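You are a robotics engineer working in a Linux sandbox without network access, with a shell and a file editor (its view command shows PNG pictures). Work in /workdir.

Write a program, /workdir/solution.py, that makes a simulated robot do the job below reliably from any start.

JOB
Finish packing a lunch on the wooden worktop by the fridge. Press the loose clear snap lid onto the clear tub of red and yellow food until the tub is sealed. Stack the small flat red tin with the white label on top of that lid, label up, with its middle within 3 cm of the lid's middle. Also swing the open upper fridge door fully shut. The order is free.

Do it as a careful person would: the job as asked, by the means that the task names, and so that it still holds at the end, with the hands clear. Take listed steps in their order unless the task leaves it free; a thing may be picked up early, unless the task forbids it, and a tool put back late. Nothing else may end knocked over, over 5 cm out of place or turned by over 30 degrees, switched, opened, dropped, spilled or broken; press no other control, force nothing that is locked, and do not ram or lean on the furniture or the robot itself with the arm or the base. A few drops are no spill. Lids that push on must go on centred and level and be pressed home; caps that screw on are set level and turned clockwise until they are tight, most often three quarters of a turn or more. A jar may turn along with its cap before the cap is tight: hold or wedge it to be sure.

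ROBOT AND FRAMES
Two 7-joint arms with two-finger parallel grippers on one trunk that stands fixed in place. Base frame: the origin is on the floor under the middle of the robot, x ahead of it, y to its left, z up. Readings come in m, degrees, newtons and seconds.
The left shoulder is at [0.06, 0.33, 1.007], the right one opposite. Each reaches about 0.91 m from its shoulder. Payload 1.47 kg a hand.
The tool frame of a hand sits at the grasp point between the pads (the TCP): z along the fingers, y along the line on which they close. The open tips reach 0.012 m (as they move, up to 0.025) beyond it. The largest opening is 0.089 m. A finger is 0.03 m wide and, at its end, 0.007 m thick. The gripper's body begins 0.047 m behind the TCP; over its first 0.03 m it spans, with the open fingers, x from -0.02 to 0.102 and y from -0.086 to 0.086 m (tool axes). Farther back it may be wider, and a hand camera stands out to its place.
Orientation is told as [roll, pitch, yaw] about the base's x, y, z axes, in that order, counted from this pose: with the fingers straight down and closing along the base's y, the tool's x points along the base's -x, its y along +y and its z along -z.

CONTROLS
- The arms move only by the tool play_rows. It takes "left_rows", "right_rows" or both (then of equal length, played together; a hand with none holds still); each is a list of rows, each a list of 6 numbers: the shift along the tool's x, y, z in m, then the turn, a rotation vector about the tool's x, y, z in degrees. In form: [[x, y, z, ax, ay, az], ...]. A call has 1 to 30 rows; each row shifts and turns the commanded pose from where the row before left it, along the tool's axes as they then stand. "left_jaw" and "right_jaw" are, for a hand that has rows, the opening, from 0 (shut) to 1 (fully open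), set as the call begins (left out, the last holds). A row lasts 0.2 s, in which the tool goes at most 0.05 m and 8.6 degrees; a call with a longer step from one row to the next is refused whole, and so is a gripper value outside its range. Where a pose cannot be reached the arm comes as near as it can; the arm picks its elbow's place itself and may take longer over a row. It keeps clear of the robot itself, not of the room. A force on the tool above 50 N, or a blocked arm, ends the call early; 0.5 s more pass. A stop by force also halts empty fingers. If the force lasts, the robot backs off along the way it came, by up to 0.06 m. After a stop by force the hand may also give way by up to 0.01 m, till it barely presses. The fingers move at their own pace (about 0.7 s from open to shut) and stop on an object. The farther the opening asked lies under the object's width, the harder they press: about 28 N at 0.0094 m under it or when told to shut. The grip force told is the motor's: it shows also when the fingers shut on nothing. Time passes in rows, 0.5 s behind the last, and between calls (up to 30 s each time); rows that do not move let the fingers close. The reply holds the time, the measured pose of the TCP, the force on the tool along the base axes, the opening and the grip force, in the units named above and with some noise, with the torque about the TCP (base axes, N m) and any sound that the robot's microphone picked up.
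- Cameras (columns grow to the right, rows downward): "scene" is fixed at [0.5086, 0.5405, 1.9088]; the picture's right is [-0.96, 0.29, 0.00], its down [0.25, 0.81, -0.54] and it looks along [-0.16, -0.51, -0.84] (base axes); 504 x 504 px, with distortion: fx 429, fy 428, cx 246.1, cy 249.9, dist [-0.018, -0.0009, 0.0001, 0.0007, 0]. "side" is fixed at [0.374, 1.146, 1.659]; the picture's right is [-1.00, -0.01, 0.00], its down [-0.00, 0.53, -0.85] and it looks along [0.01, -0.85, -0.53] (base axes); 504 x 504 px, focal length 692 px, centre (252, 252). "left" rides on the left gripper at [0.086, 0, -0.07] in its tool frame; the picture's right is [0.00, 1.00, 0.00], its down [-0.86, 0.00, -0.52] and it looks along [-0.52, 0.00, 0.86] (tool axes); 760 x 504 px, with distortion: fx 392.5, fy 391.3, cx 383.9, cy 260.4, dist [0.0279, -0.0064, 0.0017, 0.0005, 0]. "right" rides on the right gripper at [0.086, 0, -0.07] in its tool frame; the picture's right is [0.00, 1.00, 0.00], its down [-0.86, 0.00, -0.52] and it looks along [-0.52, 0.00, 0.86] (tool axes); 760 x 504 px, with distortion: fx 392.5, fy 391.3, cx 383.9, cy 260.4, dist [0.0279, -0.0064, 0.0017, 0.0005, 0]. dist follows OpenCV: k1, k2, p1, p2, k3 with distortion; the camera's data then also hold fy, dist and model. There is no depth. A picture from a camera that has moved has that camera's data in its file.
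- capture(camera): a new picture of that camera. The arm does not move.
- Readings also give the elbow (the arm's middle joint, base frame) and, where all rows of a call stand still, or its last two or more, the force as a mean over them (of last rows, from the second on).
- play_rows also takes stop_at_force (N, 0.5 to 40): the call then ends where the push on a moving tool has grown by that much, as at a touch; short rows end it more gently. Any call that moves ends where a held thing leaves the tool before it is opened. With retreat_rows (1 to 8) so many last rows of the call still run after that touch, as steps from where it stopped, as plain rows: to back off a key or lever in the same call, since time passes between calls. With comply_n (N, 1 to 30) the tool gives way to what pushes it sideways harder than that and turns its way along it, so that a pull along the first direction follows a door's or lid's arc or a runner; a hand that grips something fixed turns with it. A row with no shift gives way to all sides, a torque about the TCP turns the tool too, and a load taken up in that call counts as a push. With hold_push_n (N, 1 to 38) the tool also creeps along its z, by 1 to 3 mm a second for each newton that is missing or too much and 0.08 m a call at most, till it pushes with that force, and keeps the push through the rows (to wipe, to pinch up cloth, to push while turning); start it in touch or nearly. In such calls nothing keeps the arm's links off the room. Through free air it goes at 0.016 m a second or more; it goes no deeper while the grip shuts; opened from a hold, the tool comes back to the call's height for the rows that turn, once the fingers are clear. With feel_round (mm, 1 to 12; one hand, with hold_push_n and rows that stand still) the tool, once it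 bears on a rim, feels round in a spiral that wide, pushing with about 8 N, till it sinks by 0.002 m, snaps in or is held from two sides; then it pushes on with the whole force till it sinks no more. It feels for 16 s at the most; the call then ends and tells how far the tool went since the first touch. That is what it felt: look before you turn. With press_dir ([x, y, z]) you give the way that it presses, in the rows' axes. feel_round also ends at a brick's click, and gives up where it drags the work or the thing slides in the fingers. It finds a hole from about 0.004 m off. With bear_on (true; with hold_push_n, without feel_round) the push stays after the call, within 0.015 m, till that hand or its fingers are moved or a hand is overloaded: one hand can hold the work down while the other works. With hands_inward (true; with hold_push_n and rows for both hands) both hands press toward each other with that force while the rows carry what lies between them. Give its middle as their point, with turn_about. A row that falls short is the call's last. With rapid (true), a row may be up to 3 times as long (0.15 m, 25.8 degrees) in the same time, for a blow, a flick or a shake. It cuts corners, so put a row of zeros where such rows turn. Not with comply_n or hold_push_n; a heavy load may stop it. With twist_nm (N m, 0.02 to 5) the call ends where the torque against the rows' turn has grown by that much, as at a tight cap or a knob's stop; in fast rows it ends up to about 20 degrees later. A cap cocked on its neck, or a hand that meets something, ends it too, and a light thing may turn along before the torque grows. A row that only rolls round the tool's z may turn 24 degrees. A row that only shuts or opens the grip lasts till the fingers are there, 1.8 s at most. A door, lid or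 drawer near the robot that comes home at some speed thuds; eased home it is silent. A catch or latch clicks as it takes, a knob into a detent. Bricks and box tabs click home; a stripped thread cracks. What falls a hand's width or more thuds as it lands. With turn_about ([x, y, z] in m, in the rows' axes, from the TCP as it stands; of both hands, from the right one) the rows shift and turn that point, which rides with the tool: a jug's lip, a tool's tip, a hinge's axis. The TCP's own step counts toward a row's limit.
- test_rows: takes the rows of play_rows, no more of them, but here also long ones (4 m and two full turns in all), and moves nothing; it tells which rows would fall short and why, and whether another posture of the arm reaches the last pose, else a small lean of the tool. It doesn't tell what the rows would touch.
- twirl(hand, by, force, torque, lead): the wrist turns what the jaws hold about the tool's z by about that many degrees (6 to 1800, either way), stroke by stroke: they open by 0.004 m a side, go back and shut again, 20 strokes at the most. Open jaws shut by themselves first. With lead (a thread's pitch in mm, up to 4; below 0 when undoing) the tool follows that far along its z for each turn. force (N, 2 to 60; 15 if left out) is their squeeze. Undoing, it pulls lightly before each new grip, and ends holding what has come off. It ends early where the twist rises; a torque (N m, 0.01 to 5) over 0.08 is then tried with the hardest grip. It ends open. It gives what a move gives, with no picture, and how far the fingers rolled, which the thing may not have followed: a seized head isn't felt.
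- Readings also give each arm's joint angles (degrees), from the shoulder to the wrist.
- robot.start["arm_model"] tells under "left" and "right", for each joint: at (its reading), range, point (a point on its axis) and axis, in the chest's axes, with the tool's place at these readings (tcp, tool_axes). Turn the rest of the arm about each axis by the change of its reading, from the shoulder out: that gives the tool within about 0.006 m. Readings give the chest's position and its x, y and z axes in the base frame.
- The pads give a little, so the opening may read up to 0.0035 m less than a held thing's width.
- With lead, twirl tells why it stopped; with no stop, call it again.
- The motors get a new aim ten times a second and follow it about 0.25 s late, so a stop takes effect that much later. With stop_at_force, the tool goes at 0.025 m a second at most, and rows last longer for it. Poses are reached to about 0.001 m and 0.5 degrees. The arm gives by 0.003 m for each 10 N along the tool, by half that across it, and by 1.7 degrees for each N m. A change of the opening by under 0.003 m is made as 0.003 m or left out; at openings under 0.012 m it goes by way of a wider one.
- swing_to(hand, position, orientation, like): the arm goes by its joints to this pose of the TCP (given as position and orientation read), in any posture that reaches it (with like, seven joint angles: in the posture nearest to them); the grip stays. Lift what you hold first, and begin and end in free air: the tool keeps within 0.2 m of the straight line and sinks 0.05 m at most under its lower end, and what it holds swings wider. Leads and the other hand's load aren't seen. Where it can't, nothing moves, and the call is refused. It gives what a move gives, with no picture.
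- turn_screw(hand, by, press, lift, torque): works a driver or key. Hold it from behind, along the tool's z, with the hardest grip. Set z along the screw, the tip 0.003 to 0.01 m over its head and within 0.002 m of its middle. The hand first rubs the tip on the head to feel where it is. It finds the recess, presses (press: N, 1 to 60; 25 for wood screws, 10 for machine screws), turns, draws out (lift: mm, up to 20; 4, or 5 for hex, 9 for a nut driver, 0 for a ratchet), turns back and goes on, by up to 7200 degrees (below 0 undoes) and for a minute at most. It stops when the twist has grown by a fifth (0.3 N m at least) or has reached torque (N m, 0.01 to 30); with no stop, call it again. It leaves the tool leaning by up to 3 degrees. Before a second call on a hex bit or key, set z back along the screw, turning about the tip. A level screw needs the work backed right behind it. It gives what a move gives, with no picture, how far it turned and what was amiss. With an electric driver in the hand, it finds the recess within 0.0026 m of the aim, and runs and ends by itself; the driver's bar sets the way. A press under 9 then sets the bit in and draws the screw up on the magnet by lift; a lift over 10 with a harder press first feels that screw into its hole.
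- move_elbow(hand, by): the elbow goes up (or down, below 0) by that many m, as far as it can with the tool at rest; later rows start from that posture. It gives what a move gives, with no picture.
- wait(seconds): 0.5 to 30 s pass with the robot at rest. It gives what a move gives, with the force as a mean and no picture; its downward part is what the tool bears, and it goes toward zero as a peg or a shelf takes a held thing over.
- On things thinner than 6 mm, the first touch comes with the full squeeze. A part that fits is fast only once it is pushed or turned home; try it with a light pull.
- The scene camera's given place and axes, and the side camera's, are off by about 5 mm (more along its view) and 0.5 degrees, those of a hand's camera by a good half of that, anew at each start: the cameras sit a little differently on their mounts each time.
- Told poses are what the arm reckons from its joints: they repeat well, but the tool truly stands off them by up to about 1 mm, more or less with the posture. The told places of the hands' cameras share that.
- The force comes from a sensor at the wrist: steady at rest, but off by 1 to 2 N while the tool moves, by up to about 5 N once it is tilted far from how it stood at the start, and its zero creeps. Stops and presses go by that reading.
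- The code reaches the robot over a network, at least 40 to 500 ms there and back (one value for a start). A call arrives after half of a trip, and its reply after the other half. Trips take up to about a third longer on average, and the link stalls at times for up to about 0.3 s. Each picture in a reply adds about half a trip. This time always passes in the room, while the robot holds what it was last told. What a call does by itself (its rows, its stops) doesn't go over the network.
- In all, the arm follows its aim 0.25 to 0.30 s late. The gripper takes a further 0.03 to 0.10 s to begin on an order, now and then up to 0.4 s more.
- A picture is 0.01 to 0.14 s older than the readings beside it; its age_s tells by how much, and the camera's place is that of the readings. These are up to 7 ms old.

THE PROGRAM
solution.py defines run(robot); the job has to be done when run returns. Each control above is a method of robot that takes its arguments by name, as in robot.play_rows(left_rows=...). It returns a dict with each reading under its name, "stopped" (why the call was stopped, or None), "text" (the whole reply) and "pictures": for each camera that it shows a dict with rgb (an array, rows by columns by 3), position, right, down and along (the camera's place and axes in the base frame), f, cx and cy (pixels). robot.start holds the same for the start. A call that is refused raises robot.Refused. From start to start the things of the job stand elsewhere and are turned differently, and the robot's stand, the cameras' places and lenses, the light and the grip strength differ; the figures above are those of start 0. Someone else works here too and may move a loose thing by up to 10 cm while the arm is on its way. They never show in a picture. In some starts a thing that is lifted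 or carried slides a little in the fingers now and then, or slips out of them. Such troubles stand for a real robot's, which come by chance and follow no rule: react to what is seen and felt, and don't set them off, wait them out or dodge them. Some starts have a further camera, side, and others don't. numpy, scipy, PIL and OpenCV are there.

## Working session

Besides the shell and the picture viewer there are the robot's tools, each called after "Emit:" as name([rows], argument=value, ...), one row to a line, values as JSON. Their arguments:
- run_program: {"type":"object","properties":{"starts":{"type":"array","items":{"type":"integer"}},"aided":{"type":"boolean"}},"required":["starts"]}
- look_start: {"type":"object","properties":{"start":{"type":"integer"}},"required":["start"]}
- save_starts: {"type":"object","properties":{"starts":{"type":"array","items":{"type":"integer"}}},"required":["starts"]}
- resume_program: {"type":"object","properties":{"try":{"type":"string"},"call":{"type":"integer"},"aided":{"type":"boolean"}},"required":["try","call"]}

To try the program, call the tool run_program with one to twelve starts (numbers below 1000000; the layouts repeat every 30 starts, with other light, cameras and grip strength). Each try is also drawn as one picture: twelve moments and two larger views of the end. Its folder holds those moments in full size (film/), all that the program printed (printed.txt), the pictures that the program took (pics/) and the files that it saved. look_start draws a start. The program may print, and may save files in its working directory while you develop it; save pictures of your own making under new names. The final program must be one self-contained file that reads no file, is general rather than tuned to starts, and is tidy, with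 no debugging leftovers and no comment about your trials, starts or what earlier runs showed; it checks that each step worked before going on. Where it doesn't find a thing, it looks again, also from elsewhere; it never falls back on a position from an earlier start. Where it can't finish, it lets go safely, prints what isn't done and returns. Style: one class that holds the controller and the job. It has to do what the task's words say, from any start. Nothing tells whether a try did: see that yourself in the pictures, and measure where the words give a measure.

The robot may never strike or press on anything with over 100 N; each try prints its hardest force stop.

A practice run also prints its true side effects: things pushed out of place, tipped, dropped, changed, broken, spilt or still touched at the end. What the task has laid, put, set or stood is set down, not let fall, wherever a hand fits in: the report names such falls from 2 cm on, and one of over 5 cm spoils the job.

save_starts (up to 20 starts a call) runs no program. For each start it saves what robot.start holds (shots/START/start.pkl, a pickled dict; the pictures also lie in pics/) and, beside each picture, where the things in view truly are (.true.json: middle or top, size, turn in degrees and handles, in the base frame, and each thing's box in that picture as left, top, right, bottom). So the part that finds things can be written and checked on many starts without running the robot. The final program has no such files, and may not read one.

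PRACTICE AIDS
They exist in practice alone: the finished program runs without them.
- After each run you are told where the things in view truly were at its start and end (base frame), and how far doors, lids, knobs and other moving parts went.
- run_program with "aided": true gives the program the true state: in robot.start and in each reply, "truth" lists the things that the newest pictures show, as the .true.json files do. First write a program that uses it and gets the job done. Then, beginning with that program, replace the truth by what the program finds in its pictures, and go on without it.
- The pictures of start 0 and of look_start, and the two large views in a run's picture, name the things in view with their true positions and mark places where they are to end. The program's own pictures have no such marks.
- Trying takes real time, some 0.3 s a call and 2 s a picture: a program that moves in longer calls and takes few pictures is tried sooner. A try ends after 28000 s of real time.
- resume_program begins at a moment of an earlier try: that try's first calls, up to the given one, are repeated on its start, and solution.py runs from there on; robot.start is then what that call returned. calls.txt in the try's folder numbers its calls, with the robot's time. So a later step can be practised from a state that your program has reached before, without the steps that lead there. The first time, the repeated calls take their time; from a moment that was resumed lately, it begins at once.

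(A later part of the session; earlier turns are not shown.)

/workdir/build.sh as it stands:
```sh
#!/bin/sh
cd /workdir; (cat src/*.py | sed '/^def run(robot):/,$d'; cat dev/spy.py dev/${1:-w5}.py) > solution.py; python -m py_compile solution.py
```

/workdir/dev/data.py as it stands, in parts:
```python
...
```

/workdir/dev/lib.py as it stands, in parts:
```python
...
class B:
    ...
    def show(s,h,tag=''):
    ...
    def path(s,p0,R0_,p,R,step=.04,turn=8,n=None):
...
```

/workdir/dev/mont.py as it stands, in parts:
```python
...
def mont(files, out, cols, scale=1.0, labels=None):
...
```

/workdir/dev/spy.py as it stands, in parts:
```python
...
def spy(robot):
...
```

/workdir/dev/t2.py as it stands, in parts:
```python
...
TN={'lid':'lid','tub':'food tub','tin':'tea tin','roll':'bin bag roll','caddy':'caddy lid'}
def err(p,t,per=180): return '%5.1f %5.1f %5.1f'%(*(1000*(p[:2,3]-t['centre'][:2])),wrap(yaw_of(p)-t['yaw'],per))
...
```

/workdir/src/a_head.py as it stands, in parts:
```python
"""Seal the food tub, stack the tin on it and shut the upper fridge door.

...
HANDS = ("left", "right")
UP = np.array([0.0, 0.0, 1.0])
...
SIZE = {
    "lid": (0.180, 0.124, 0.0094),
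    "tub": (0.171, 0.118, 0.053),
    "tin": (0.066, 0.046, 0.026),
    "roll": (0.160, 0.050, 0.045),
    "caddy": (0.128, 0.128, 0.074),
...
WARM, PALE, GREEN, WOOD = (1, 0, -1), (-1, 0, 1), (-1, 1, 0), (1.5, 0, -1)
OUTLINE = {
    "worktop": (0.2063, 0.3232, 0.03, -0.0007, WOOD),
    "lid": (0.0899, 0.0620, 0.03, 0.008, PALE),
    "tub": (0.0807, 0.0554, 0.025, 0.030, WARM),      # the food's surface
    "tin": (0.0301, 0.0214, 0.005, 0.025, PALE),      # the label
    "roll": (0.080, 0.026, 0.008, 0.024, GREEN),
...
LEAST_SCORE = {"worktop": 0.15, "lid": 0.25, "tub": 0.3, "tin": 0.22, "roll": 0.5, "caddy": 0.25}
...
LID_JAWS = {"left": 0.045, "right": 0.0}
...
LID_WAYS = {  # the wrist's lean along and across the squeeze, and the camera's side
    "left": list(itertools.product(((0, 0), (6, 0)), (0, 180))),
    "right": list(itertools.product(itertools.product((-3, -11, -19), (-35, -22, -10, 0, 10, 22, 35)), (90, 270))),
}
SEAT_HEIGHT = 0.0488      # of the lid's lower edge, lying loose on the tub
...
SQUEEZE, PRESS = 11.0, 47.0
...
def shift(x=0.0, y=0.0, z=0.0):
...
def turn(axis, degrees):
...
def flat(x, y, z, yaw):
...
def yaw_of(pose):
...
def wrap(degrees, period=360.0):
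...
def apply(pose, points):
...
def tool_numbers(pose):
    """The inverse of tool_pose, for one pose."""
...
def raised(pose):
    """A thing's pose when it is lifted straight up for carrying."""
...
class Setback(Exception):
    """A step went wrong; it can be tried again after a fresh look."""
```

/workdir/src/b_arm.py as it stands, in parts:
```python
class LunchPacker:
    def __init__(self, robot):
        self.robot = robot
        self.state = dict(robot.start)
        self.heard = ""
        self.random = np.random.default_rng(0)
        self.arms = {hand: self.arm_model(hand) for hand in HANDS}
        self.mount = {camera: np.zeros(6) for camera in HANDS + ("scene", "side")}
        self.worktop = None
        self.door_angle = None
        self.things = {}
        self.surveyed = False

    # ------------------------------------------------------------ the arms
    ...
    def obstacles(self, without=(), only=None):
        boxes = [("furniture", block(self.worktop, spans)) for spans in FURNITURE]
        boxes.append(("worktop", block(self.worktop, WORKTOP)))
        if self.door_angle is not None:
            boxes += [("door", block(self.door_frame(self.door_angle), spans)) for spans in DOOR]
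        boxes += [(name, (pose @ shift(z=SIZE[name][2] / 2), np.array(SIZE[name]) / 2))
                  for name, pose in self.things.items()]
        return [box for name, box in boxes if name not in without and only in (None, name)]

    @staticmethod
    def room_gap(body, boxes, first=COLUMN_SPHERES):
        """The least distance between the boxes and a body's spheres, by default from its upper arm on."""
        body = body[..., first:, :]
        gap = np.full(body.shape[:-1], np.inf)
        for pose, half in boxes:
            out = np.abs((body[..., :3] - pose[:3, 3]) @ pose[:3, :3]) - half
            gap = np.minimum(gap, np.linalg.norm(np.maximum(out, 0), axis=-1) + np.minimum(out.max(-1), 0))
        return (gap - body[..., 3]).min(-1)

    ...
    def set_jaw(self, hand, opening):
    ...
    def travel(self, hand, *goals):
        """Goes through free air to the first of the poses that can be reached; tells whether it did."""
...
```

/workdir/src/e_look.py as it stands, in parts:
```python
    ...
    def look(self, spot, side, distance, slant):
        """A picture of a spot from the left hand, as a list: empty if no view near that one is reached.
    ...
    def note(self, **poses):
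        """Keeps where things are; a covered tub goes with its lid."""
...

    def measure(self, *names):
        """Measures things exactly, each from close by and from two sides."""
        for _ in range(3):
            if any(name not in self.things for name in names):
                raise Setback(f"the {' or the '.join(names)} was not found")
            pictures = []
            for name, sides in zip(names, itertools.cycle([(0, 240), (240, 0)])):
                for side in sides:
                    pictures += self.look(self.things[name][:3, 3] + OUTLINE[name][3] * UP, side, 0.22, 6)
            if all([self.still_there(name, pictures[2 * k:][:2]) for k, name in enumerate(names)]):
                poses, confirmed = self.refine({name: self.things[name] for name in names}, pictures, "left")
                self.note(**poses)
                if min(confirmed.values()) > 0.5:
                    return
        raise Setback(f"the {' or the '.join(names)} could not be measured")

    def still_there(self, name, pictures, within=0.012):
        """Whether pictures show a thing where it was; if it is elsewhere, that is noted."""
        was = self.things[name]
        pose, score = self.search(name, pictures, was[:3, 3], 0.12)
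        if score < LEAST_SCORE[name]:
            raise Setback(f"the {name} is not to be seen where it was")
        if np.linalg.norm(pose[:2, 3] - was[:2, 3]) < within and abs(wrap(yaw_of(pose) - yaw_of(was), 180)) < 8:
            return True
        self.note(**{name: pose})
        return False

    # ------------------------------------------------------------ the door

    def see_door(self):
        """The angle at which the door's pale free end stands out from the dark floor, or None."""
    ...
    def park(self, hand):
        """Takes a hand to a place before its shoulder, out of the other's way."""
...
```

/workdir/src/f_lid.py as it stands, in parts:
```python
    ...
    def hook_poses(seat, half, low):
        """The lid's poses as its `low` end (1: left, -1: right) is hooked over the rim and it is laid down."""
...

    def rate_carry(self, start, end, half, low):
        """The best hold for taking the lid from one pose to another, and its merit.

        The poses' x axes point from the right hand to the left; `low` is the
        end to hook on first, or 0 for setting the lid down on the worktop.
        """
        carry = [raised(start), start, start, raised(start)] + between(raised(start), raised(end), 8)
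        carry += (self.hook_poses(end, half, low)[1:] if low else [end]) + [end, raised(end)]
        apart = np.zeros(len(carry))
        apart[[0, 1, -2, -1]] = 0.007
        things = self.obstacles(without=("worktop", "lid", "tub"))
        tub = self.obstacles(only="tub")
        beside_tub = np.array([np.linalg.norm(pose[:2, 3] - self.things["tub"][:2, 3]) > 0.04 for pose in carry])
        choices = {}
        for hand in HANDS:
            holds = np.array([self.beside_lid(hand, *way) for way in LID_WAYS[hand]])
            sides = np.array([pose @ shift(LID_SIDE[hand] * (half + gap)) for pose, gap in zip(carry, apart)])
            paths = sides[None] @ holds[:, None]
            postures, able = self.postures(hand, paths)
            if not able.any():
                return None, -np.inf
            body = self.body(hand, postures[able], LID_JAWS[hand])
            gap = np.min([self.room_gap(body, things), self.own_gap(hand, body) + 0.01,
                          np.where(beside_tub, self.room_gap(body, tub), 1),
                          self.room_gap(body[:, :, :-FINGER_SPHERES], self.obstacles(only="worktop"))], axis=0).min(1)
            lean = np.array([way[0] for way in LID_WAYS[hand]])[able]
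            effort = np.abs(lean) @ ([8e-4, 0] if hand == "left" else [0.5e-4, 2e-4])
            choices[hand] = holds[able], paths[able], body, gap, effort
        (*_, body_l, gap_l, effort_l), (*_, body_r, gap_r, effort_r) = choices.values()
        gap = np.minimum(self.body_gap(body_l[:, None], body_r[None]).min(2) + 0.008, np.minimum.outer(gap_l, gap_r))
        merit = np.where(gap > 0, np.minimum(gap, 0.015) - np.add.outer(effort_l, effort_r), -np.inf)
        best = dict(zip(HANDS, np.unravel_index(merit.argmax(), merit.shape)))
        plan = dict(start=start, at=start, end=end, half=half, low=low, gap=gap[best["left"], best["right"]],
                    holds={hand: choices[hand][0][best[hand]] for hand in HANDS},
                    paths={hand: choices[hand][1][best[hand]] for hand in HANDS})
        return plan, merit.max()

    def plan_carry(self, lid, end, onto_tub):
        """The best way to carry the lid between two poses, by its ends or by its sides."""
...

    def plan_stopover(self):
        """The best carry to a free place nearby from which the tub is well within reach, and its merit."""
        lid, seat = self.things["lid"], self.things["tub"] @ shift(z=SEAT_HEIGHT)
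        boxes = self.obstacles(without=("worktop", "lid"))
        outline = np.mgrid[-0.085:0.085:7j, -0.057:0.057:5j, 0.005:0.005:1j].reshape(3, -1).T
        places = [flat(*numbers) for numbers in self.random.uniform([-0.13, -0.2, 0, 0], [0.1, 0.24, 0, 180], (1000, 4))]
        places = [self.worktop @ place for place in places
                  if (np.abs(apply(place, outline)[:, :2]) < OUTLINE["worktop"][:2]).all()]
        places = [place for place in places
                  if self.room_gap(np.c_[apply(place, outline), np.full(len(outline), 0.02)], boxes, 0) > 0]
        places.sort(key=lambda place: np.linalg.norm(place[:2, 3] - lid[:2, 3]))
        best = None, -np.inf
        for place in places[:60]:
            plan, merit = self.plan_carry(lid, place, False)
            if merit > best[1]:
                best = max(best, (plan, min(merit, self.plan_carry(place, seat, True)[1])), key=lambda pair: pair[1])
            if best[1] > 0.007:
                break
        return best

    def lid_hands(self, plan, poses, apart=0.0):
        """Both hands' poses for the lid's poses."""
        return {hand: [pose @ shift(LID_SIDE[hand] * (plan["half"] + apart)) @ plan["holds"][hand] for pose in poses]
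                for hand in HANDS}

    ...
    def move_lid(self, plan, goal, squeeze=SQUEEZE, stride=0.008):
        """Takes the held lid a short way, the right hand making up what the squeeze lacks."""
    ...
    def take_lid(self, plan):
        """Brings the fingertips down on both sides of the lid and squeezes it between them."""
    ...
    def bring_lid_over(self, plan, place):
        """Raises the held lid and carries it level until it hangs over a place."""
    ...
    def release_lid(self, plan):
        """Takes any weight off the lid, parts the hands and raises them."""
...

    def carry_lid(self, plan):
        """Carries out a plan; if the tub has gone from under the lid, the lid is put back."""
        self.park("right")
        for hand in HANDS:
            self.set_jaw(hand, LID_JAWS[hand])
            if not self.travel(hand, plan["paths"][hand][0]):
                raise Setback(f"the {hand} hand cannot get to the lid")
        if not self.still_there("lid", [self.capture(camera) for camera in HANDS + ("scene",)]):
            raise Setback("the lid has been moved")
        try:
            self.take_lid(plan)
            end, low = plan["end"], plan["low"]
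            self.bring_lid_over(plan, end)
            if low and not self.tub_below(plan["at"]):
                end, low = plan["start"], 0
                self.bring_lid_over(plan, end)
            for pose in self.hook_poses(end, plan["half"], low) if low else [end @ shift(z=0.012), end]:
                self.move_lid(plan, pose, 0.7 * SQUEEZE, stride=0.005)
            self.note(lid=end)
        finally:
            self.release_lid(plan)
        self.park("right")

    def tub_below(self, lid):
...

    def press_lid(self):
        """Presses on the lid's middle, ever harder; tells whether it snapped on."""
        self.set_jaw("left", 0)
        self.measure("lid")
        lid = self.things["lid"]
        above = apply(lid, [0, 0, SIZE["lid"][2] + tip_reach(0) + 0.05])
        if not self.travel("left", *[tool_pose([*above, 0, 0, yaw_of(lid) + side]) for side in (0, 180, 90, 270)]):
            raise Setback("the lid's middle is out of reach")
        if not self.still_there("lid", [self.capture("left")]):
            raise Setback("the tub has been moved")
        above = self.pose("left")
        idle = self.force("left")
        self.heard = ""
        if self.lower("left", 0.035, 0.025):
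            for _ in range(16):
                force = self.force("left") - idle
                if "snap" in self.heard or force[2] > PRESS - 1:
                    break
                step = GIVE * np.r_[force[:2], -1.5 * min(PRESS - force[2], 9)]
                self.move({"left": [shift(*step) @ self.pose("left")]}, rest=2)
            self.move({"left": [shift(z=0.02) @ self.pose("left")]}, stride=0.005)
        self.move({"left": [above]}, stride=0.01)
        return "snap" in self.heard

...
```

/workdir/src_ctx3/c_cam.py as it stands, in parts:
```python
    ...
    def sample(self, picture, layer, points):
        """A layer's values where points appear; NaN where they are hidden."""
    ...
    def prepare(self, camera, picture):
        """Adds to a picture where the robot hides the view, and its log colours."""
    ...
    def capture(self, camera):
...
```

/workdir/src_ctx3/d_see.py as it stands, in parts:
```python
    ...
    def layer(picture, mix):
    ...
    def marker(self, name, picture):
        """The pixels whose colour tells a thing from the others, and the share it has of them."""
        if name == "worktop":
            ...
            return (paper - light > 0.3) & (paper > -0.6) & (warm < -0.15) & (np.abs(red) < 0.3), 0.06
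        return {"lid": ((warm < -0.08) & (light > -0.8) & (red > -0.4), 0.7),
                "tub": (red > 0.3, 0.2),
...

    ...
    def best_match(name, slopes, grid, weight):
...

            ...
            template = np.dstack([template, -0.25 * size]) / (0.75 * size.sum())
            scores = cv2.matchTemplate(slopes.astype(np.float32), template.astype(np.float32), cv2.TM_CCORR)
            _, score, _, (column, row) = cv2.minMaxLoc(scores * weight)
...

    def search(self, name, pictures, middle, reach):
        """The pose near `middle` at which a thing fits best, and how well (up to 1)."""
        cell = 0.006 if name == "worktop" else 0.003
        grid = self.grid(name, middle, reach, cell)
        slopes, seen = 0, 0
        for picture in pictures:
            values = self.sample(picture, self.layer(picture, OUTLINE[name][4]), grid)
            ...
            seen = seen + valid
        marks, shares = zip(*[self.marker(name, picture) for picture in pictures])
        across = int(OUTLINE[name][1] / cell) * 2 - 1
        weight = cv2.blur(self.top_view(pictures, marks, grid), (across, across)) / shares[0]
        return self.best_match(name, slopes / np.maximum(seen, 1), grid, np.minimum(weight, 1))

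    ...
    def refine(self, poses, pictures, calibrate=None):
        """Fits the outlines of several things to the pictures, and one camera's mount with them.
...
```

```bash
cd /workdir; grep -n -i 'move_lid\|# \|capture' runs/023_start120/log.txt | sed -n '18,62p' | sed 's/attempt>//; s/seal_tub>//; s/food tub/tub/' | cut -c1-200; echo; grep 'capture' runs/023_start133/log.txt | sed 's/attempt>//; s/seal_tub>//; s/food tub/tub/; s/tea tin[^l]*//' | cut -c1-190 | head -18
```

```text
36:24 measure>look>capture left tub [0.486, 0.165, 0.927] -132.0 t0 [0.9, 0.953] tea tin [0.55, 0.073, 0.913] 70.0 t0 [0.9, 0.926] lid [0.332, 0.332, 0.905] 45.0 t0 [0.9, 0.909]
39:27 measure>look>capture left tub [0.486, 0.165, 0.927] -132.0 t0 [0.9, 0.953] tea tin [0.55, 0.073, 0.913] 70.0 t0 [0.9, 0.926] lid [0.332, 0.332, 0.905] 45.0 t0 [0.9, 0.909]
41:29 measure>look>capture left tub [0.486, 0.165, 0.927] -132.0 t0 [0.9, 0.953] tea tin [0.55, 0.073, 0.913] 70.0 t0 [0.9, 0.926] lid [0.332, 0.332, 0.905] 45.0 t0 [0.9, 0.909]
44:32 measure>look>capture left tub [0.486, 0.165, 0.927] -132.0 t0 [0.9, 0.953] tea tin [0.55, 0.073, 0.913] 70.0 t0 [0.9, 0.926] lid [0.332, 0.332, 0.905] 45.0 t0 [0.9, 0.909]
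45:   # search lid [0.3313 0.3328 0.9   ] 46.1 score 0.62
46:   # search tub [0.4842 0.167  0.9   ] 48.8 score 0.82
47:   # refine lid [0.3314 0.3317 0.9   ] 45.1 c0.96 tub [0.4849 0.1643 0.9   ] 47.7 c1.00
48:   # plan half 0.09 psi 45>48 [0.4849 0.1643 0.9488] low 1 gap 0.015 [ -0.  -0. 180.] [ -3.  -0. -90.]
57:41 carry_lid>capture left tub [0.486, 0.165, 0.927] -132.0 t0 [0.9, 0.953] tea tin [0.55, 0.073, 0.913] 70.0 t0 [0.9, 0.926] lid [0.332, 0.332, 0.905] 45.0 t0 [0.9, 0.909]
58:42 carry_lid>capture right tub [0.486, 0.165, 0.927] -132.0 t0 [0.9, 0.953] tea tin [0.55, 0.073, 0.913] 70.0 t0 [0.9, 0.926] lid [0.332, 0.332, 0.905] 45.0 t0 [0.9, 0.909]
59:43 carry_lid>capture scene tub [0.486, 0.165, 0.927] -132.0 t0 [0.9, 0.953] tea tin [0.55, 0.073, 0.913] 70.0 t0 [0.9, 0.926] lid [0.332, 0.332, 0.905] 45.0 t0 [0.9, 0.909]
60:   # search lid [0.3314 0.3317 0.9   ] 44.0 score 0.28
66:49 t100 carry_lid>bring_lid_over>move_lid>move play_rows  l [0.4054, 0.4072, 0.9697] F[6.0, 7.7, 0.1] o0.0452 r [0.2607, 0.2618, 0.9679] F[-6.1, -8.0, -0.1] o0.0000   
67:50 t102 carry_lid>bring_lid_over>move_lid>move play_rows  l [0.4052, 0.4077, 1.0125] F[5.7, 7.3, -0.1] o0.0452 r [0.2605, 0.2624, 1.0118] F[-5.4, -7.4, 0.2] o0.0000   
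68:51 t104 carry_lid>bring_lid_over>move_lid>move play_rows  l [0.4312, 0.3802, 1.0133] F[5.9, 6.9, 0.1] o0.0452 r [0.2875, 0.2344, 1.012] F[-6.0, -6.9, 0.4] o0.0000   
69:52 t106 carry_lid>bring_lid_over>move_lid>move play_rows  l [0.4553, 0.3531, 1.0119] F[6.6, 7.7, -0.1] o0.0452 r [0.3134, 0.2057, 1.012] F[-6.5, -7.7, 0.2] o0.0000   
70:53 t108 carry_lid>bring_lid_over>move_lid>move play_rows  l [0.4811, 0.3243, 1.0134] F[5.9, 7.5, 0.2] o0.0452 r [0.3398, 0.176, 1.0115] F[-6.0, -7.0, 0.5] o0.0000   
71:54 t110 carry_lid>bring_lid_over>move_lid>move play_rows  l [0.5047, 0.2978, 1.0124] F[5.8, 7.5, 0.1] o0.0452 r [0.3653, 0.1487, 1.012] F[-5.7, -7.2, 0.2] o0.0000   
72:55 t112 carry_lid>bring_lid_over>move_lid>move play_rows  l [0.5304, 0.2706, 1.0126] F[6.1, 6.9, 0.0] o0.0452 r [0.3923, 0.1201, 1.0121] F[-6.0, -6.7, 0.1] o0.0000   
73:56 t114 carry_lid>bring_lid_over>move_lid>move play_rows  l [0.5553, 0.2434, 1.0125] F[7.0, 7.5, 0.0] o0.0452 r [0.418, 0.0922, 1.0123] F[-6.9, -7.6, 0.3] o0.0000   
74:57 carry_lid>tub_below>capture left tub [0.486, 0.165, 0.927] -132.0 t0 [0.9, 0.953] tea tin [0.55, 0.073, 0.913] 70.0 t0 [0.9, 0.926] lid [0.484, 0.165, 0.991] 48.0 t1 [0.985, 0.997]
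75:58 carry_lid>tub_below>capture right tub [0.486, 0.165, 0.927] -132.0 t0 [0.9, 0.953] tea tin [0.55, 0.073, 0.913] 70.0 t0 [0.9, 0.926] lid [0.484, 0.165, 0.991] 48.0 t1 [0.985, 0.997]
76:59 carry_lid>tub_below>capture scene tub [0.486, 0.165, 0.927] -132.0 t0 [0.9, 0.953] tea tin [0.55, 0.073, 0.913] 70.0 t0 [0.9, 0.926] lid [0.484, 0.165, 0.991] 48.0 t1 [0.985, 0.997]
77:60 t118 carry_lid>move_lid>move play_rows  l [0.5627, 0.2513, 0.9835] F[6.3, 6.8, -1.5] o0.0452 r [0.4285, 0.1034, 1.0275] F[-5.9, -7.6, 2.0] o0.0000   
78:61 t120 carry_lid>move_lid>move play_rows  l [0.5636, 0.2508, 0.9729] F[5.9, 6.9, -1.2] o0.0452 r [0.4292, 0.103, 1.0148] F[-5.7, -7.6, 2.1] o0.0000   
79:62 t122 carry_lid>move_lid>move play_rows  l [0.5553, 0.2425, 0.9732] F[5.4, 6.4, -1.6] o0.0452 r [0.4206, 0.0947, 1.0151] F[-4.6, -6.5, 1.9] o0.0000   
80:63 t125 carry_lid>move_lid>move play_rows  l [0.5536, 0.2402, 0.9762] F[4.2, 6.0, -0.1] o0.0452 r [0.4162, 0.0897, 0.9889] F[-4.1, -6.4, 0.6] o0.0000   
81:64 t127 carry_lid>move_lid>move play_rows  l [0.5526, 0.2399, 0.9772] F[4.3, 6.1, -0.1] o0.0452 r [0.4151, 0.0892, 0.9763] F[-3.8, -6.0, 0.3] o0.0000   
91:74 press_lid>measure>look>capture left tub [0.482, 0.161, 0.927] -133.0 t0 [0.9, 0.953] tea tin [0.55, 0.073, 0.913] 70.0 t0 [0.9, 0.926] lid [0.482, 0.161, 0.953] 47.0 t0 [0.949, 0.958]
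94:77 press_lid>measure>look>capture left tub [0.482, 0.161, 0.927] -133.0 t0 [0.9, 0.953] tea tin [0.55, 0.073, 0.913] 70.0 t0 [0.9, 0.926] lid [0.482, 0.161, 0.953] 47.0 t0 [0.949, 0.958]
95:   # search lid [0.4819 0.1613 0.9488] 48.2 score 0.07
97:79 survey>look>capture left tub [0.482, 0.161, 0.927] -133.0 t0 [0.9, 0.953] tea tin [0.55, 0.073, 0.913] 70.0 t0 [0.9, 0.926] lid [0.482, 0.161, 0.953] 47.0 t0 [0.949, 0.958]
99:81 survey>look>capture left tub [0.482, 0.161, 0.927] -133.0 t0 [0.9, 0.953] tea tin [0.55, 0.073, 0.913] 70.0 t0 [0.9, 0.926] lid [0.482, 0.161, 0.953] 47.0 t0 [0.949, 0.958]
102:84 survey>look>capture left tub [0.482, 0.161, 0.927] -133.0 t0 [0.9, 0.953] tea tin [0.55, 0.073, 0.913] 70.0 t0 [0.9, 0.926] lid [0.482, 0.161, 0.953] 47.0 t0 [0.949, 0.958]
103:   # search worktop [0.5153 0.2986 0.9   ] 45.5 score 0.61
104:   # search lid [ 0.7073 -0.0434  0.9   ] 44.0 score 0.13
105:   # search lid [0.4823 0.1606 0.9488] 48.2 score 0.38
106:   # search tub [0.7883 0.1366 0.9   ] 41.8 score 0.19
107:   # search tin [0.5483 0.0736 0.9   ] 70.8 score 0.81
108:   # search tin [0.2813 0.4486 0.9582] 45.5 score 0.07
109:   # search roll [0.6053 0.2926 0.9   ] 135.4 score 0.90
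110:   # search caddy [0.7253 0.1516 0.9   ] 135.1 score 0.61
111:   # refine lid [0.4801 0.1601 0.9488] 46.7 c0.96 tin [0.5463 0.0733 0.9   ] 69.8 c0.97 worktop [0.5152 0.2988 0.9   ] 44.7 c0.83
113:86 press_lid>measure>look>capture left tub [0.482, 0.161, 0.927] -133.0 t0 [0.9, 0.953] tea tin [0.55, 0.073, 0.913] 70.0 t0 [0.9, 0.926] lid [0.482, 0.161, 0.953] 47.0 t0 [0.949, 0.958]
116:89 press_lid>measure>look>capture left tub [0.482, 0.161, 0.927] -133.0 t0 [0.9, 0.953] tea tin [0.55, 0.073, 0.913] 70.0 t0 [0.9, 0.926] lid [0.482, 0.161, 0.953] 47.0 t0 [0.949, 0.958]

3 survey>look>capture left tub [0.53, 0.133, 0.927] 138.0 t0 [0.9, 0.953] lid [0.332, 0.332, 0.905] 45.0 t0 [0.9, 0.909]
5 survey>look>capture left tub [0.53, 0.133, 0.927] 138.0 t0 [0.9, 0.953] lid [0.332, 0.332, 0.905] 45.0 t0 [0.9, 0.909]
8 survey>look>capture left tub [0.53, 0.133, 0.927] 138.0 t0 [0.9, 0.953] lid [0.332, 0.332, 0.905] 45.0 t0 [0.9, 0.909]
10 shut_door>see_door>look>capture left tub [0.53, 0.133, 0.927] 138.0 t0 [0.9, 0.953] lid [0.332, 0.332, 0.905] 45.0 t0 [0.9, 0.909]
20 shut_door>see_door>look>capture left tub [0.53, 0.133, 0.927] 138.0 t0 [0.9, 0.953] lid [0.332, 0.332, 0.905] 45.0 t0 [0.9, 0.909]
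22 measure>look>capture left tub [0.53, 0.133, 0.927] 138.0 t0 [0.9, 0.953] lid [0.332, 0.332, 0.905] 45.0 t0 [0.9, 0.909]
25 measure>look>capture left tub [0.53, 0.133, 0.927] 138.0 t0 [0.9, 0.953] lid [0.332, 0.332, 0.905] 45.0 t0 [0.9, 0.909]
27 measure>look>capture left tub [0.53, 0.133, 0.927] 138.0 t0 [0.9, 0.953] lid [0.332, 0.332, 0.905] 45.0 t0 [0.9, 0.909]
30 measure>look>capture left tub [0.53, 0.133, 0.927] 138.0 t0 [0.9, 0.953] lid [0.332, 0.332, 0.905] 45.0 t0 [0.9, 0.909]
38 carry_lid>capture left tub [0.53, 0.133, 0.927] 138.0 t0 [0.9, 0.953] lid [0.332, 0.332, 0.905] 45.0 t0 [0.9, 0.909]
39 carry_lid>capture right tub [0.53, 0.133, 0.927] 138.0 t0 [0.9, 0.953] lid [0.332, 0.332, 0.905] 45.0 t0 [0.9, 0.909]
40 carry_lid>capture scene tub [0.53, 0.133, 0.927] 138.0 t0 [0.9, 0.953] lid [0.332, 0.332, 0.905] 45.0 t0 [0.9, 0.909]
58 carry_lid>tub_below>capture left tub [0.567, 0.224, 0.927] 138.0 t0 [0.9, 0.953] lid [0.53, 0.131, 0.99] -43.0 t0 [0.984, 0.995]
59 carry_lid>tub_below>capture right tub [0.567, 0.224, 0.927] 138.0 t0 [0.9, 0.953] lid [0.53, 0.131, 0.99] -43.0 t0 [0.984, 0.995]
60 carry_lid>tub_below>capture scene tub [0.567, 0.224, 0.927] 138.0 t0 [0.9, 0.953] lid [0.53, 0.131, 0.99] -43.0 t0 [0.984, 0.995]
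74 press_lid>measure>look>capture left tub [0.559, 0.216, 0.927] 138.0 t0 [0.9, 0.953] lid [0.524, 0.13, 0.936] -34.0 t30 [0.9, 0.971]
77 press_lid>measure>look>capture left tub [0.559, 0.216, 0.927] 138.0 t0 [0.9, 0.953] lid [0.524, 0.13, 0.936] -34.0 t30 [0.9, 0.971]
79 survey>look>capture left tub [0.559, 0.216, 0.927] 138.0 t0 [0.9, 0.953] lid [0.524, 0.13, 0.936] -34.0 t30 [0.9, 0.971]
```

```bash
cd /workdir; cat >> dev/data.py <<'EOF'
def load(G,run,want=lambda p:True):
    d=pickle.load(open(f'/workdir/runs/{run}/data.pkl','rb'))
    class R: start=d['start']
    s=G['LunchPacker'](R); pics=[]
    for p in d['log']:
        if not want(p): continue
        p=dict(p); p['rgb']=cv2.imdecode(p['rgb'],1)
        for h in ('left','right'): s.state[h+'_joint angles']=p['joints'][h]; s.state[h+'_opening']=p['opening'][h]
        s.mount=dict(p['mount']); pics.append(s.prepare(p['camera'],p))
    return s,pics
def at(s,p):
    s.mount=dict(p['mount']); s.worktop=p['worktop']; s.things=dict(p['things'])
EOF
cat > dev/show.py <<'EOF'
import sys,pickle,cv2; sys.path.insert(0,'/workdir/dev')
from mont import mont
# show.py cols scale run:n,n,n run:n
ims=[];lab=[]
for a in sys.argv[3:]:
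    run,ns=a.split(':'); d=pickle.load(open(f'/workdir/runs/{run}/data.pkl','rb')); L={p['n']:p for p in d['log']}
    for n in ns.split(','): ims.append(cv2.imdecode(L[int(n)]['rgb'],1)[...,::-1].copy()); lab.append(run[4:]+':'+n)
mont(ims,'/tmp/m.png',int(sys.argv[1]),float(sys.argv[2]),lab)
EOF
python dev/show.py 4 0.55 023_start120:41,42,43,57,58,74,77 023_start133:58,59,60,74,77
```

```text
(no output)
```

View /tmp/m.png

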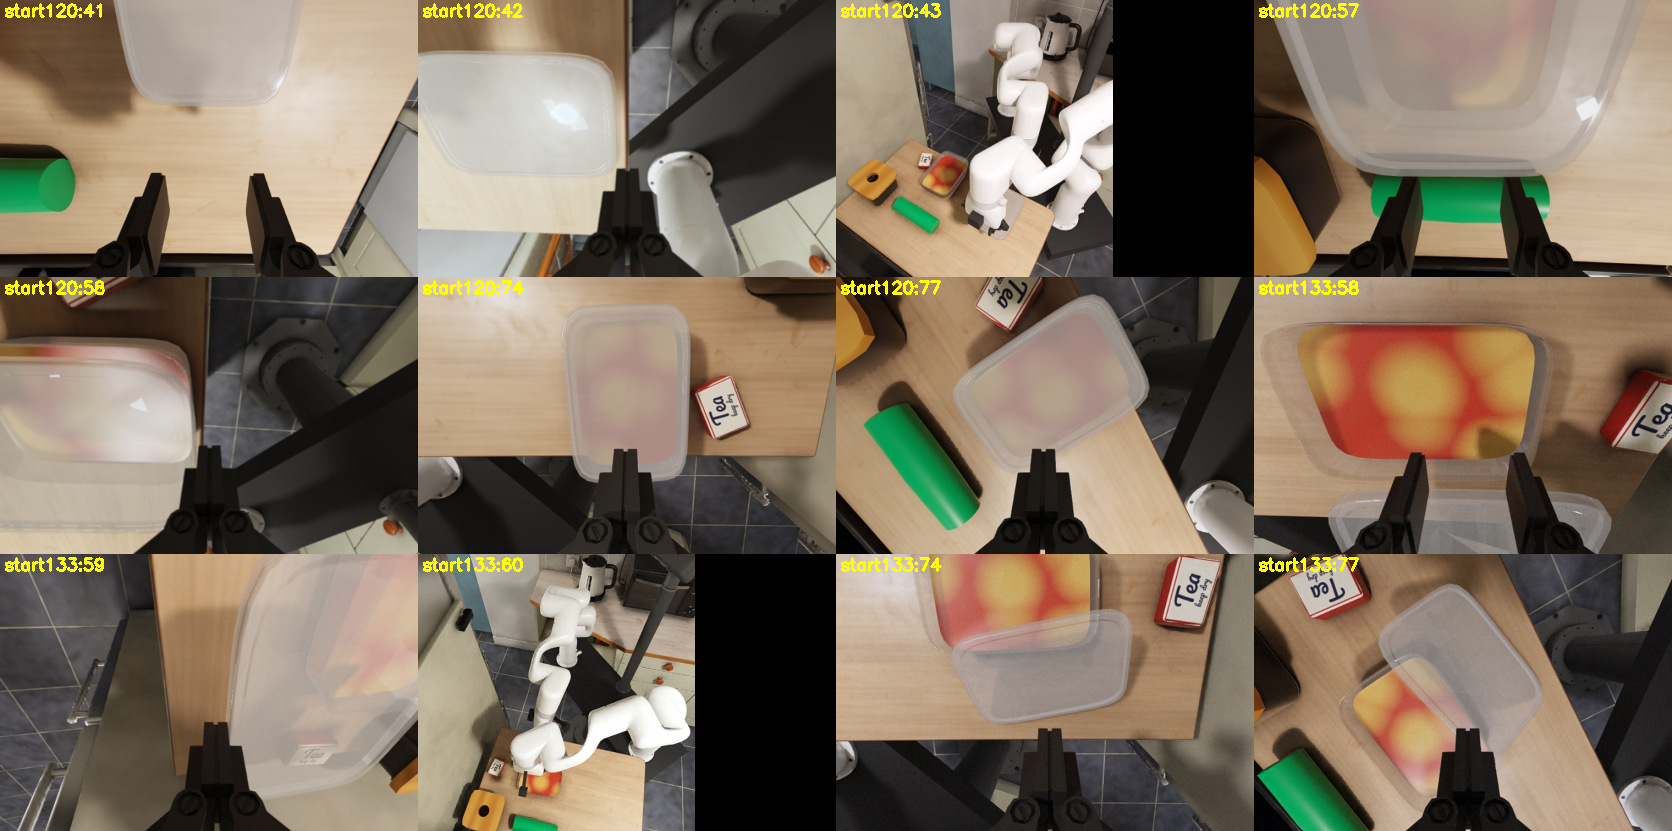

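```bash
cd /workdir; python - <<'EOF'
p='src/d_see.py'; s=open(p).read()
s=s.replace("grid, np.minimum(weight, 1))","grid, np.clip(weight, trust, 1))")
s=s.replace('''    def search(self, name, pictures, middle, reach):
        """The pose near `middle` at which a thing fits best, and how well (up to 1)."""''','''    def search(self, name, pictures, middle, reach, trust=0.0):
        """The pose near `middle` at which a thing fits best, and how well (up to 1).

        `trust` is how much an outline counts where the thing's own colours are not seen in it.
        """''')
open(p,'w').write(s)
EOF
cat > dev/t16.py <<'EOF'
from t2 import *
for run,groups in (('023_start120',[('lid',(41,42,43)),('tub',(57,58,59)),('tub',(57,)),('tub',(58,)),('lid',(74,77)),('lid',(79,81,84))]),('023_start133',[('lid',(38,39,40)),('tub',(58,59,60))])):
    s,pics=load(G,run); P={p['n']:p for p in pics}
    for name,ns in groups:
        pp=[P[n] for n in ns]; at(s,pp[0]); out=[]
        for trust in (0,.3,.5,1):
            pose,score=s.search(name,pp,s.things[name][:3,3],.12,trust); out.append(err(pose,pp[0]['truth'][TN[name]])+' s%.2f'%score)
        print(run,name,ns,' | '.join(out))
EOF
python dev/t16.py
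```

```text
023_start120 lid (41, 42, 43)  -0.6  -0.3  -1.0 s0.28 |  -0.6  -0.3  -1.0 s0.28 |  -0.6  -0.3  -1.0 s0.30 |  -0.6  -0.3  -1.0 s0.59
023_start120 tub (57, 58, 59)  -1.1 -48.7  89.0 s0.07 |  -1.1 -48.7  89.0 s0.07 |  70.9 -123.7  86.7 s0.08 |  70.9 -123.7  86.7 s0.15
023_start120 tub (57,) -124.1 -123.7 -48.0 s0.00 | 121.9 -99.7 -10.8 s0.04 | 121.9 -99.7 -10.8 s0.06 | 121.9 -99.7 -10.8 s0.12
023_start120 tub (58,)  55.9 -72.7  -3.9 s0.10 |  55.9 -72.7  -3.9 s0.10 |  55.9 -72.7  -3.9 s0.11 |  55.9 -72.7  -3.9 s0.22
023_start120 lid (74, 77)  -0.1   0.3   1.2 s0.07 |  -0.1   0.3   1.2 s0.11 |  -0.1   0.3   1.2 s0.19 |  -0.1   0.3   1.2 s0.38
023_start120 lid (79, 81, 84)  -0.1   0.3   1.2 s0.33 |  -0.1   0.3   1.2 s0.33 |  -0.1   0.3   1.2 s0.33 |  -0.1   0.3   1.2 s0.48
023_start133 lid (38, 39, 40)   2.9   3.3  -1.0 s0.50 |   2.9   3.3  -1.0 s0.50 |   2.9   3.3  -1.0 s0.50 |   2.9   3.3  -1.0 s0.50
023_start133 tub (58, 59, 60)  -1.3   1.8  -1.0 s0.62 |  -1.3   1.8  -1.0 s0.62 |  -1.3   1.8  -1.0 s0.62 |  -1.3   1.8  -1.0 s0.62
```

```bash
cd /workdir; cat > dev/t17.py <<'EOF'
from t2 import *
ims=[]
for run,ns in (('023_start120',(29,32,57,58,59)),('023_start133',(27,30,58,59,60))):
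    s,pics=load(G,run); P={p['n']:p for p in pics}; tub=P[ns[2]]['things']['tub']; at(s,P[ns[2]])
    g=apply(tub,np.stack(np.meshgrid(np.arange(-.12,.12,.001),np.arange(-.09,.09,.001),[.03]),-1)[:,:,0])
    for mode in (0,1):
      for n in ns:
        p=P[n]
        if mode==0: ims.append(np.nan_to_num(np.stack([s.sample(p,p['rgb'][...,k].astype(float),g) for k in (2,1,0)],-1)).astype(np.uint8))
        else:
            v=s.sample(p,s.layer(p,GREEN),g); v=v-np.nanmedian(v); v=np.nan_to_num(v/np.nanstd(v)*50+128).clip(0,255).astype(np.uint8); ims.append(np.dstack([v]*3))
mont(ims,'/tmp/m.png',5,1.2)
EOF
python dev/t17.py
```

```text
(no output)
```

View /tmp/m.png

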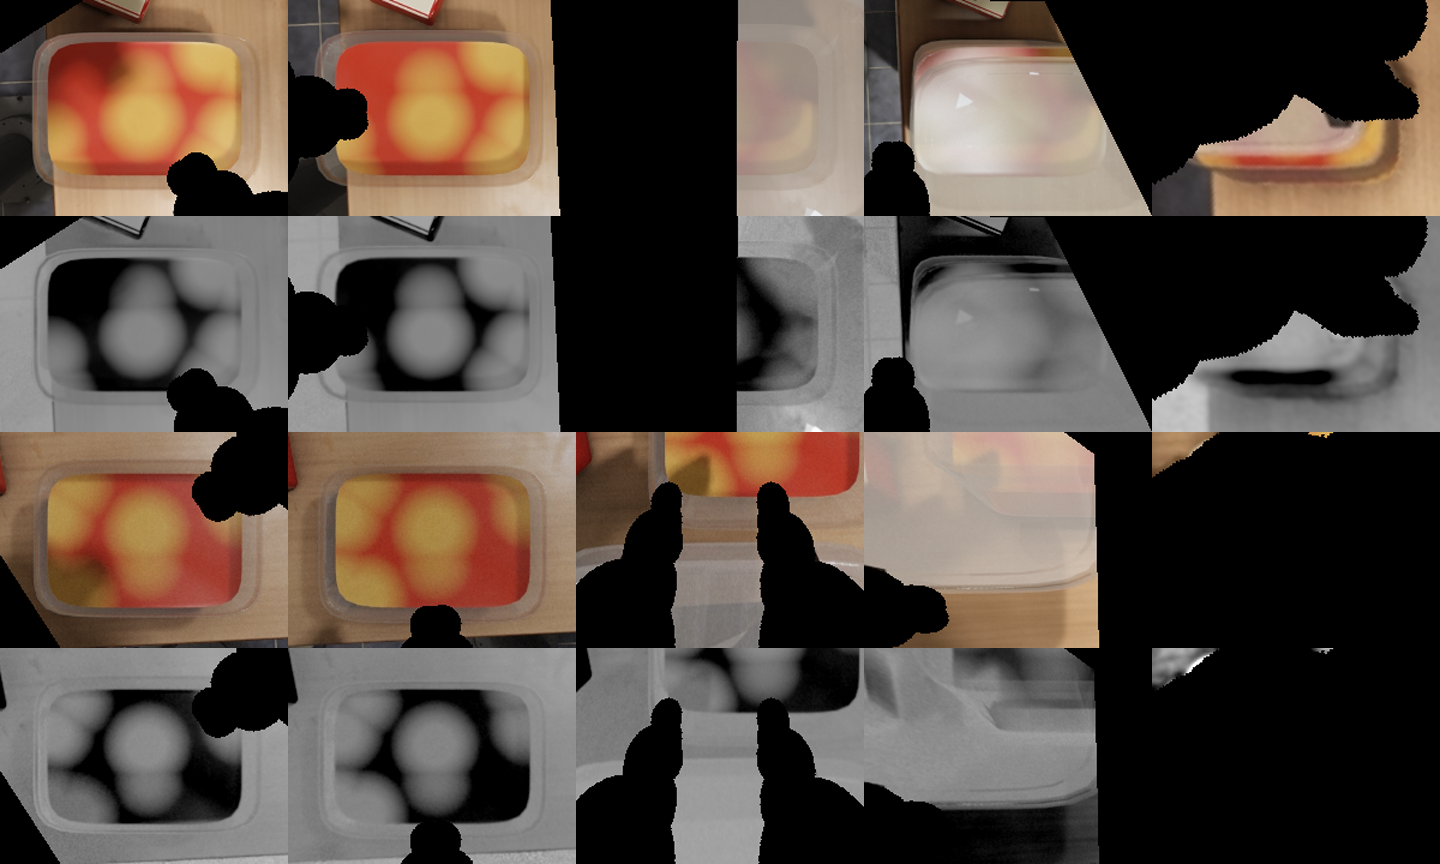

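```bash
cd /workdir; python - <<'EOF'
p='src/d_see.py'; s=open(p).read()
old=s[s.index("        slopes, seen = 0, 0\n"):s.index("        marks, shares = zip")]
s=s.replace(old,"")
s=s.replace("self.best_match(name, slopes / np.maximum(seen, 1), grid,","self.best_match(name, self.slopes(pictures, OUTLINE[name][4], grid, 0.02), grid,")
s=s.replace('''    @staticmethod
    def best_match(''','''    def slopes(self, pictures, mix, grid, faint):
        """Which way a mix of colours rises on a grid (less than `faint` a cell counts little), and what is in view."""
        total = np.zeros(grid.shape, np.float32)
        for picture in pictures:
            values = self.sample(picture, self.layer(picture, mix), grid)
            slope = np.stack(np.gradient(cv2.GaussianBlur(values, (3, 3), 0)), -1)
            seen = np.isfinite(slope).all(-1, keepdims=True)
            slope = np.where(seen, slope, 0)
            size = np.linalg.norm(slope, axis=-1, keepdims=True)
            total += np.dstack([slope * size / (size ** 2 + faint ** 2), seen])
        return total / np.maximum(total[..., 2:], 1)

    def food_shift(self, pictures):
        """How far the food's pattern, which shows even through the lid, lies from where it was measured."""
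        cell, reach = 0.003, 0.12
        grid = self.grid("tub", self.things["tub"][:3, 3], reach, cell)
        rim = int(reach / cell)
        inner = grid[rim:-rim, rim:-rim]
        food = (np.abs(apply(np.linalg.inv(self.things["tub"]), inner)[..., :2]) < np.add(OUTLINE["tub"][:2], 0.005)).all(-1)
        before = self.slopes(self.close_ups["tub"], GREEN, inner, 0.05) * food[..., None]
        scores = cv2.matchTemplate(self.slopes(pictures, GREEN, grid, 0.01)[..., :2], before[..., :2], cv2.TM_CCORR)
        self.dbg = scores
        return (np.array(cv2.minMaxLoc(scores)[3]) - rim) * cell

    @staticmethod
    def best_match(''')
s=s.replace("slopes.astype(np.float32), template","slopes, template")
open(p,'w').write(s)
p='src/e_look.py'; s=open(p).read()
a=s.index('    def measure(self'); b=s.index('    # ------------------------------------------------------------ the door')
s=s[:a]+'''    def measure(self, *names):
        """Measures things exactly, each from close by and from two sides."""
        for sides in ((0, 240), (0, 240), (120, 300)):
            for name in names:
                if name not in self.things:
                    raise Setback(f"the {name} was not found")
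                spot = self.things[name][:3, 3] + OUTLINE[name][3] * UP
                self.close_ups[name] = [picture for side in sides for picture in self.look(spot, side, 0.22, 6)]
                sides = sides[::-1]
            if all([self.still_there(name, self.close_ups[name]) for name in names]):
                pictures = [picture for name in names for picture in self.close_ups[name]]
                poses, confirmed = self.refine({name: self.things[name] for name in names}, pictures, "left")
                self.note(**poses)
                if min(confirmed.values()) > 0.5:
                    return
        raise Setback(f"the {' or the '.join(names)} could not be measured")

    def still_there(self, name, pictures, within=0.012):
        """Whether pictures show a thing where it was; if it is elsewhere, that is noted."""
        was = self.things[name]
        pose, score = self.search(name, pictures, was[:3, 3], 0.12, trust=0.6)
        if (score > 0.1 and np.linalg.norm(pose[:2, 3] - was[:2, 3]) < within
                and abs(wrap(yaw_of(pose) - yaw_of(was), 180)) < 8):
            return True
        if score < LEAST_SCORE[name]:
            raise Setback(f"the {name} is not to be seen where it was")
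        self.note(**{name: pose})
        return False

'''+s[b:]
open(p,'w').write(s)
p='src/b_arm.py'; s=open(p).read()
s=s.replace('''        self.things = {}
''','''        self.things = {}
        self.close_ups = {}
''')
open(p,'w').write(s)
EOF
cat > dev/t18.py <<'EOF'
from t2 import *
import glob
for f in sorted(glob.glob('runs/'+sys.argv[1]+'/data.pkl')):
    run=f.split('/')[1]; s,pics=load(G,run,lambda p:'tub_below' in p['tag'] or 'seal_tub>measure' in p['tag'])
    for k,p in enumerate(pics):
        if 'tub_below' in p['tag'] and p['camera']=='left':
            at(s,p); s.close_ups['tub']=[q for q in pics[:k] if 'measure' in q['tag']][-2:]
            out=[]
            for pp in (pics[k:k+3],pics[k:k+2],pics[k:k+1],pics[k+1:k+2]):
                d=s.food_shift(pp); sc=s.dbg.copy(); y,x=np.unravel_index(sc.argmax(),sc.shape); m=sc.max(); sc[max(y-5,0):y+6,max(x-5,0):x+6]=0
                out.append('%s %.0f/%.0f'%((d*1e3).round(),m,sc.max()))
            print(run,'true',((pics[k+2]['truth']['food tub']['centre'][:2]-s.things['tub'][:2,3])*1e3).round(),' | '.join(out))
EOF
python dev/t18.py '023*'
```

```text
023_start120 true [1. 1.] [  3. -15.] 229/208 | [  3. -15.] 222/148 | [0. 0.] 149/113 | [  3. -15.] 202/139
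023_start133 true [37. 91.] [36. 93.] 873/295 | [36. 93.] 900/258 | [36. 93.] 980/286 | [39. 93.] 217/151
```

```bash
cd /workdir; python - <<'EOF'
p='src/f_lid.py'; s=open(p).read()
s=s.replace("def rate_carry(self, start, end, half, low):","def rate_carry(self, start, end, half, low, ways=LID_WAYS):")
s=s.replace("for way in LID_WAYS[hand]])\n            sides","for way in ways[hand]])\n            sides")
s=s.replace('''            lean = np.array([way[0] for way in LID_WAYS[hand]])[able]
            effort = np.abs(lean) @ ([8e-4, 0] if hand == "left" else [0.5e-4, 2e-4])
            choices[hand] = holds[able], paths[able], body, gap, effort
''','''            usable = list(itertools.compress(ways[hand], able))
            effort = np.abs([lean for lean, _ in usable]) @ ([8e-4, 0] if hand == "left" else [0.5e-4, 2e-4])
            choices[hand] = usable, holds[able], body, gap, effort
''')
s=s.replace('''                    holds={hand: choices[hand][0][best[hand]] for hand in HANDS},
                    paths={hand: choices[hand][1][best[hand]] for hand in HANDS})
''','''                    ways={hand: [choices[hand][0][best[hand]]] for hand in HANDS},
                    holds={hand: choices[hand][1][best[hand]] for hand in HANDS})
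''')
a=s.index('    def plan_stopover'); b=s.index('    def lid_hands')
s=s[:a]+'''    def has_room(self, lid):
        """Whether the lid could lie at a pose: on the worktop and clear of the other things."""
        spots = apply(lid, np.mgrid[-0.085:0.085:7j, -0.057:0.057:5j, 0.005:0.005:1j].reshape(3, -1).T)
        if (np.abs(apply(np.linalg.inv(self.worktop), spots)[:, :2]) > OUTLINE["worktop"][:2]).any():
            return False
        return self.room_gap(np.c_[spots, np.full(len(spots), 0.02)], self.obstacles(without=("worktop", "lid")), 0) > 0

    def plan_stopover(self):
        """The best carry to a free place nearby from which the tub is well within reach, and its merit."""
        lid, seat = self.things["lid"], self.things["tub"] @ shift(z=SEAT_HEIGHT)
        places = [self.worktop @ flat(*numbers)
                  for numbers in self.random.uniform([-0.13, -0.2, 0, 0], [0.1, 0.24, 0, 180], (1000, 4))]
        places = sorted(filter(self.has_room, places), key=lambda place: np.linalg.norm(place[:2, 3] - lid[:2, 3]))
        best = None, -np.inf
        for place in places[:60]:
            plan, merit = self.plan_carry(lid, place, False)
            if merit > best[1]:
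                best = max(best, (plan, min(merit, self.plan_carry(place, seat, True)[1])), key=lambda pair: pair[1])
            if best[1] > 0.007:
                break
        return best

    def place_to_put_back(self, plan):
        """The free place nearest to the held lid's start at which the hands can set it down."""
        for x, y in sorted(itertools.product(np.arange(-0.16, 0.17, 0.02), repeat=2), key=np.linalg.norm):
            offset = shift(x, y)
            if self.has_room(offset @ self.things["lid"]):
                if self.rate_carry(plan["at"], offset @ plan["start"], plan["half"], 0, plan["ways"])[1] > -0.005:
                    return offset @ plan["start"]
        return plan["start"]

'''+s[b:]
a=s.index('    def carry_lid'); b=s.index('    def press_lid')
s=s[:a]+'''    def tub_below(self):
        """Whether the tub is still under the held lid; if not, its new place is noted."""
        moved = self.food_shift([self.capture(camera) for camera in HANDS + ("scene",)])
        if np.linalg.norm(moved) < 0.008:
            return True
        self.note(tub=shift(*moved) @ self.things["tub"])
        return False

    def carry_lid(self, plan):
        """Carries out a plan; if the tub has gone from under the lid, the lid is put back."""
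        self.park("right")
        for hand, (ready,) in self.lid_hands(plan, [raised(plan["start"])], 0.007).items():
            self.set_jaw(hand, LID_JAWS[hand])
            if not self.travel(hand, ready):
                raise Setback(f"the {hand} hand cannot get to the lid")
        if not self.still_there("lid", [self.capture(camera) for camera in HANDS + ("scene",)]):
            raise Setback("the lid has been moved")
        try:
            self.take_lid(plan)
            end, low = plan["end"], plan["low"]
            self.bring_lid_over(plan, end)
            if low and not self.tub_below():
                end, low = self.place_to_put_back(plan), 0
                self.bring_lid_over(plan, end)
            for pose in self.hook_poses(end, plan["half"], low) if low else [end @ shift(z=0.012), end]:
                self.move_lid(plan, pose, 0.7 * SQUEEZE, stride=0.005)
            self.note(lid=end @ turn("z", 90 * (plan["half"] < SIZE["lid"][0] / 2)))
        finally:
            self.release_lid(plan)
        self.park("right")

'''+s[b:]
open(p,'w').write(s)
p='src/d_see.py'; s=open(p).read()
s=s.replace('''        return {"lid": ((warm < -0.08) & (light > -0.8) & (red > -0.4), 0.7),''','''        return {"lid": ((warm < -0.08) & (light > -0.8) & (red > -0.4), 0.7),''')
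open(p,'w').write(s)
EOF
cat > dev/w6.py <<'EOF'
def run(robot):
    r,s=spy(robot); t0=time.time()
    old=s.plan_tin
    def pt():
        q=old(); r.note('   # tin plan',q['hand'],q['width'],'gap %.4f'%q['gap'],tool_numbers(q['hold'])[3:].round()); return q
    s.plan_tin=pt
    fs=s.food_shift
    def f(p):
        v=fs(p); t=np.array(r.T['food tub']['centre'][:2])-s.things['tub'][:2,3]; r.note('   # food_shift',v,'true',t); return t
    s.food_shift=f
    try: s.run()
    finally:
        r.note('END real %.0f s'%(time.time()-t0))
        pickle.dump(dict(start=dict(robot.start),log=r.log,truth=r.T),open('data.pkl','wb'))
EOF
./build.sh w6
```

```text
(no output)
```

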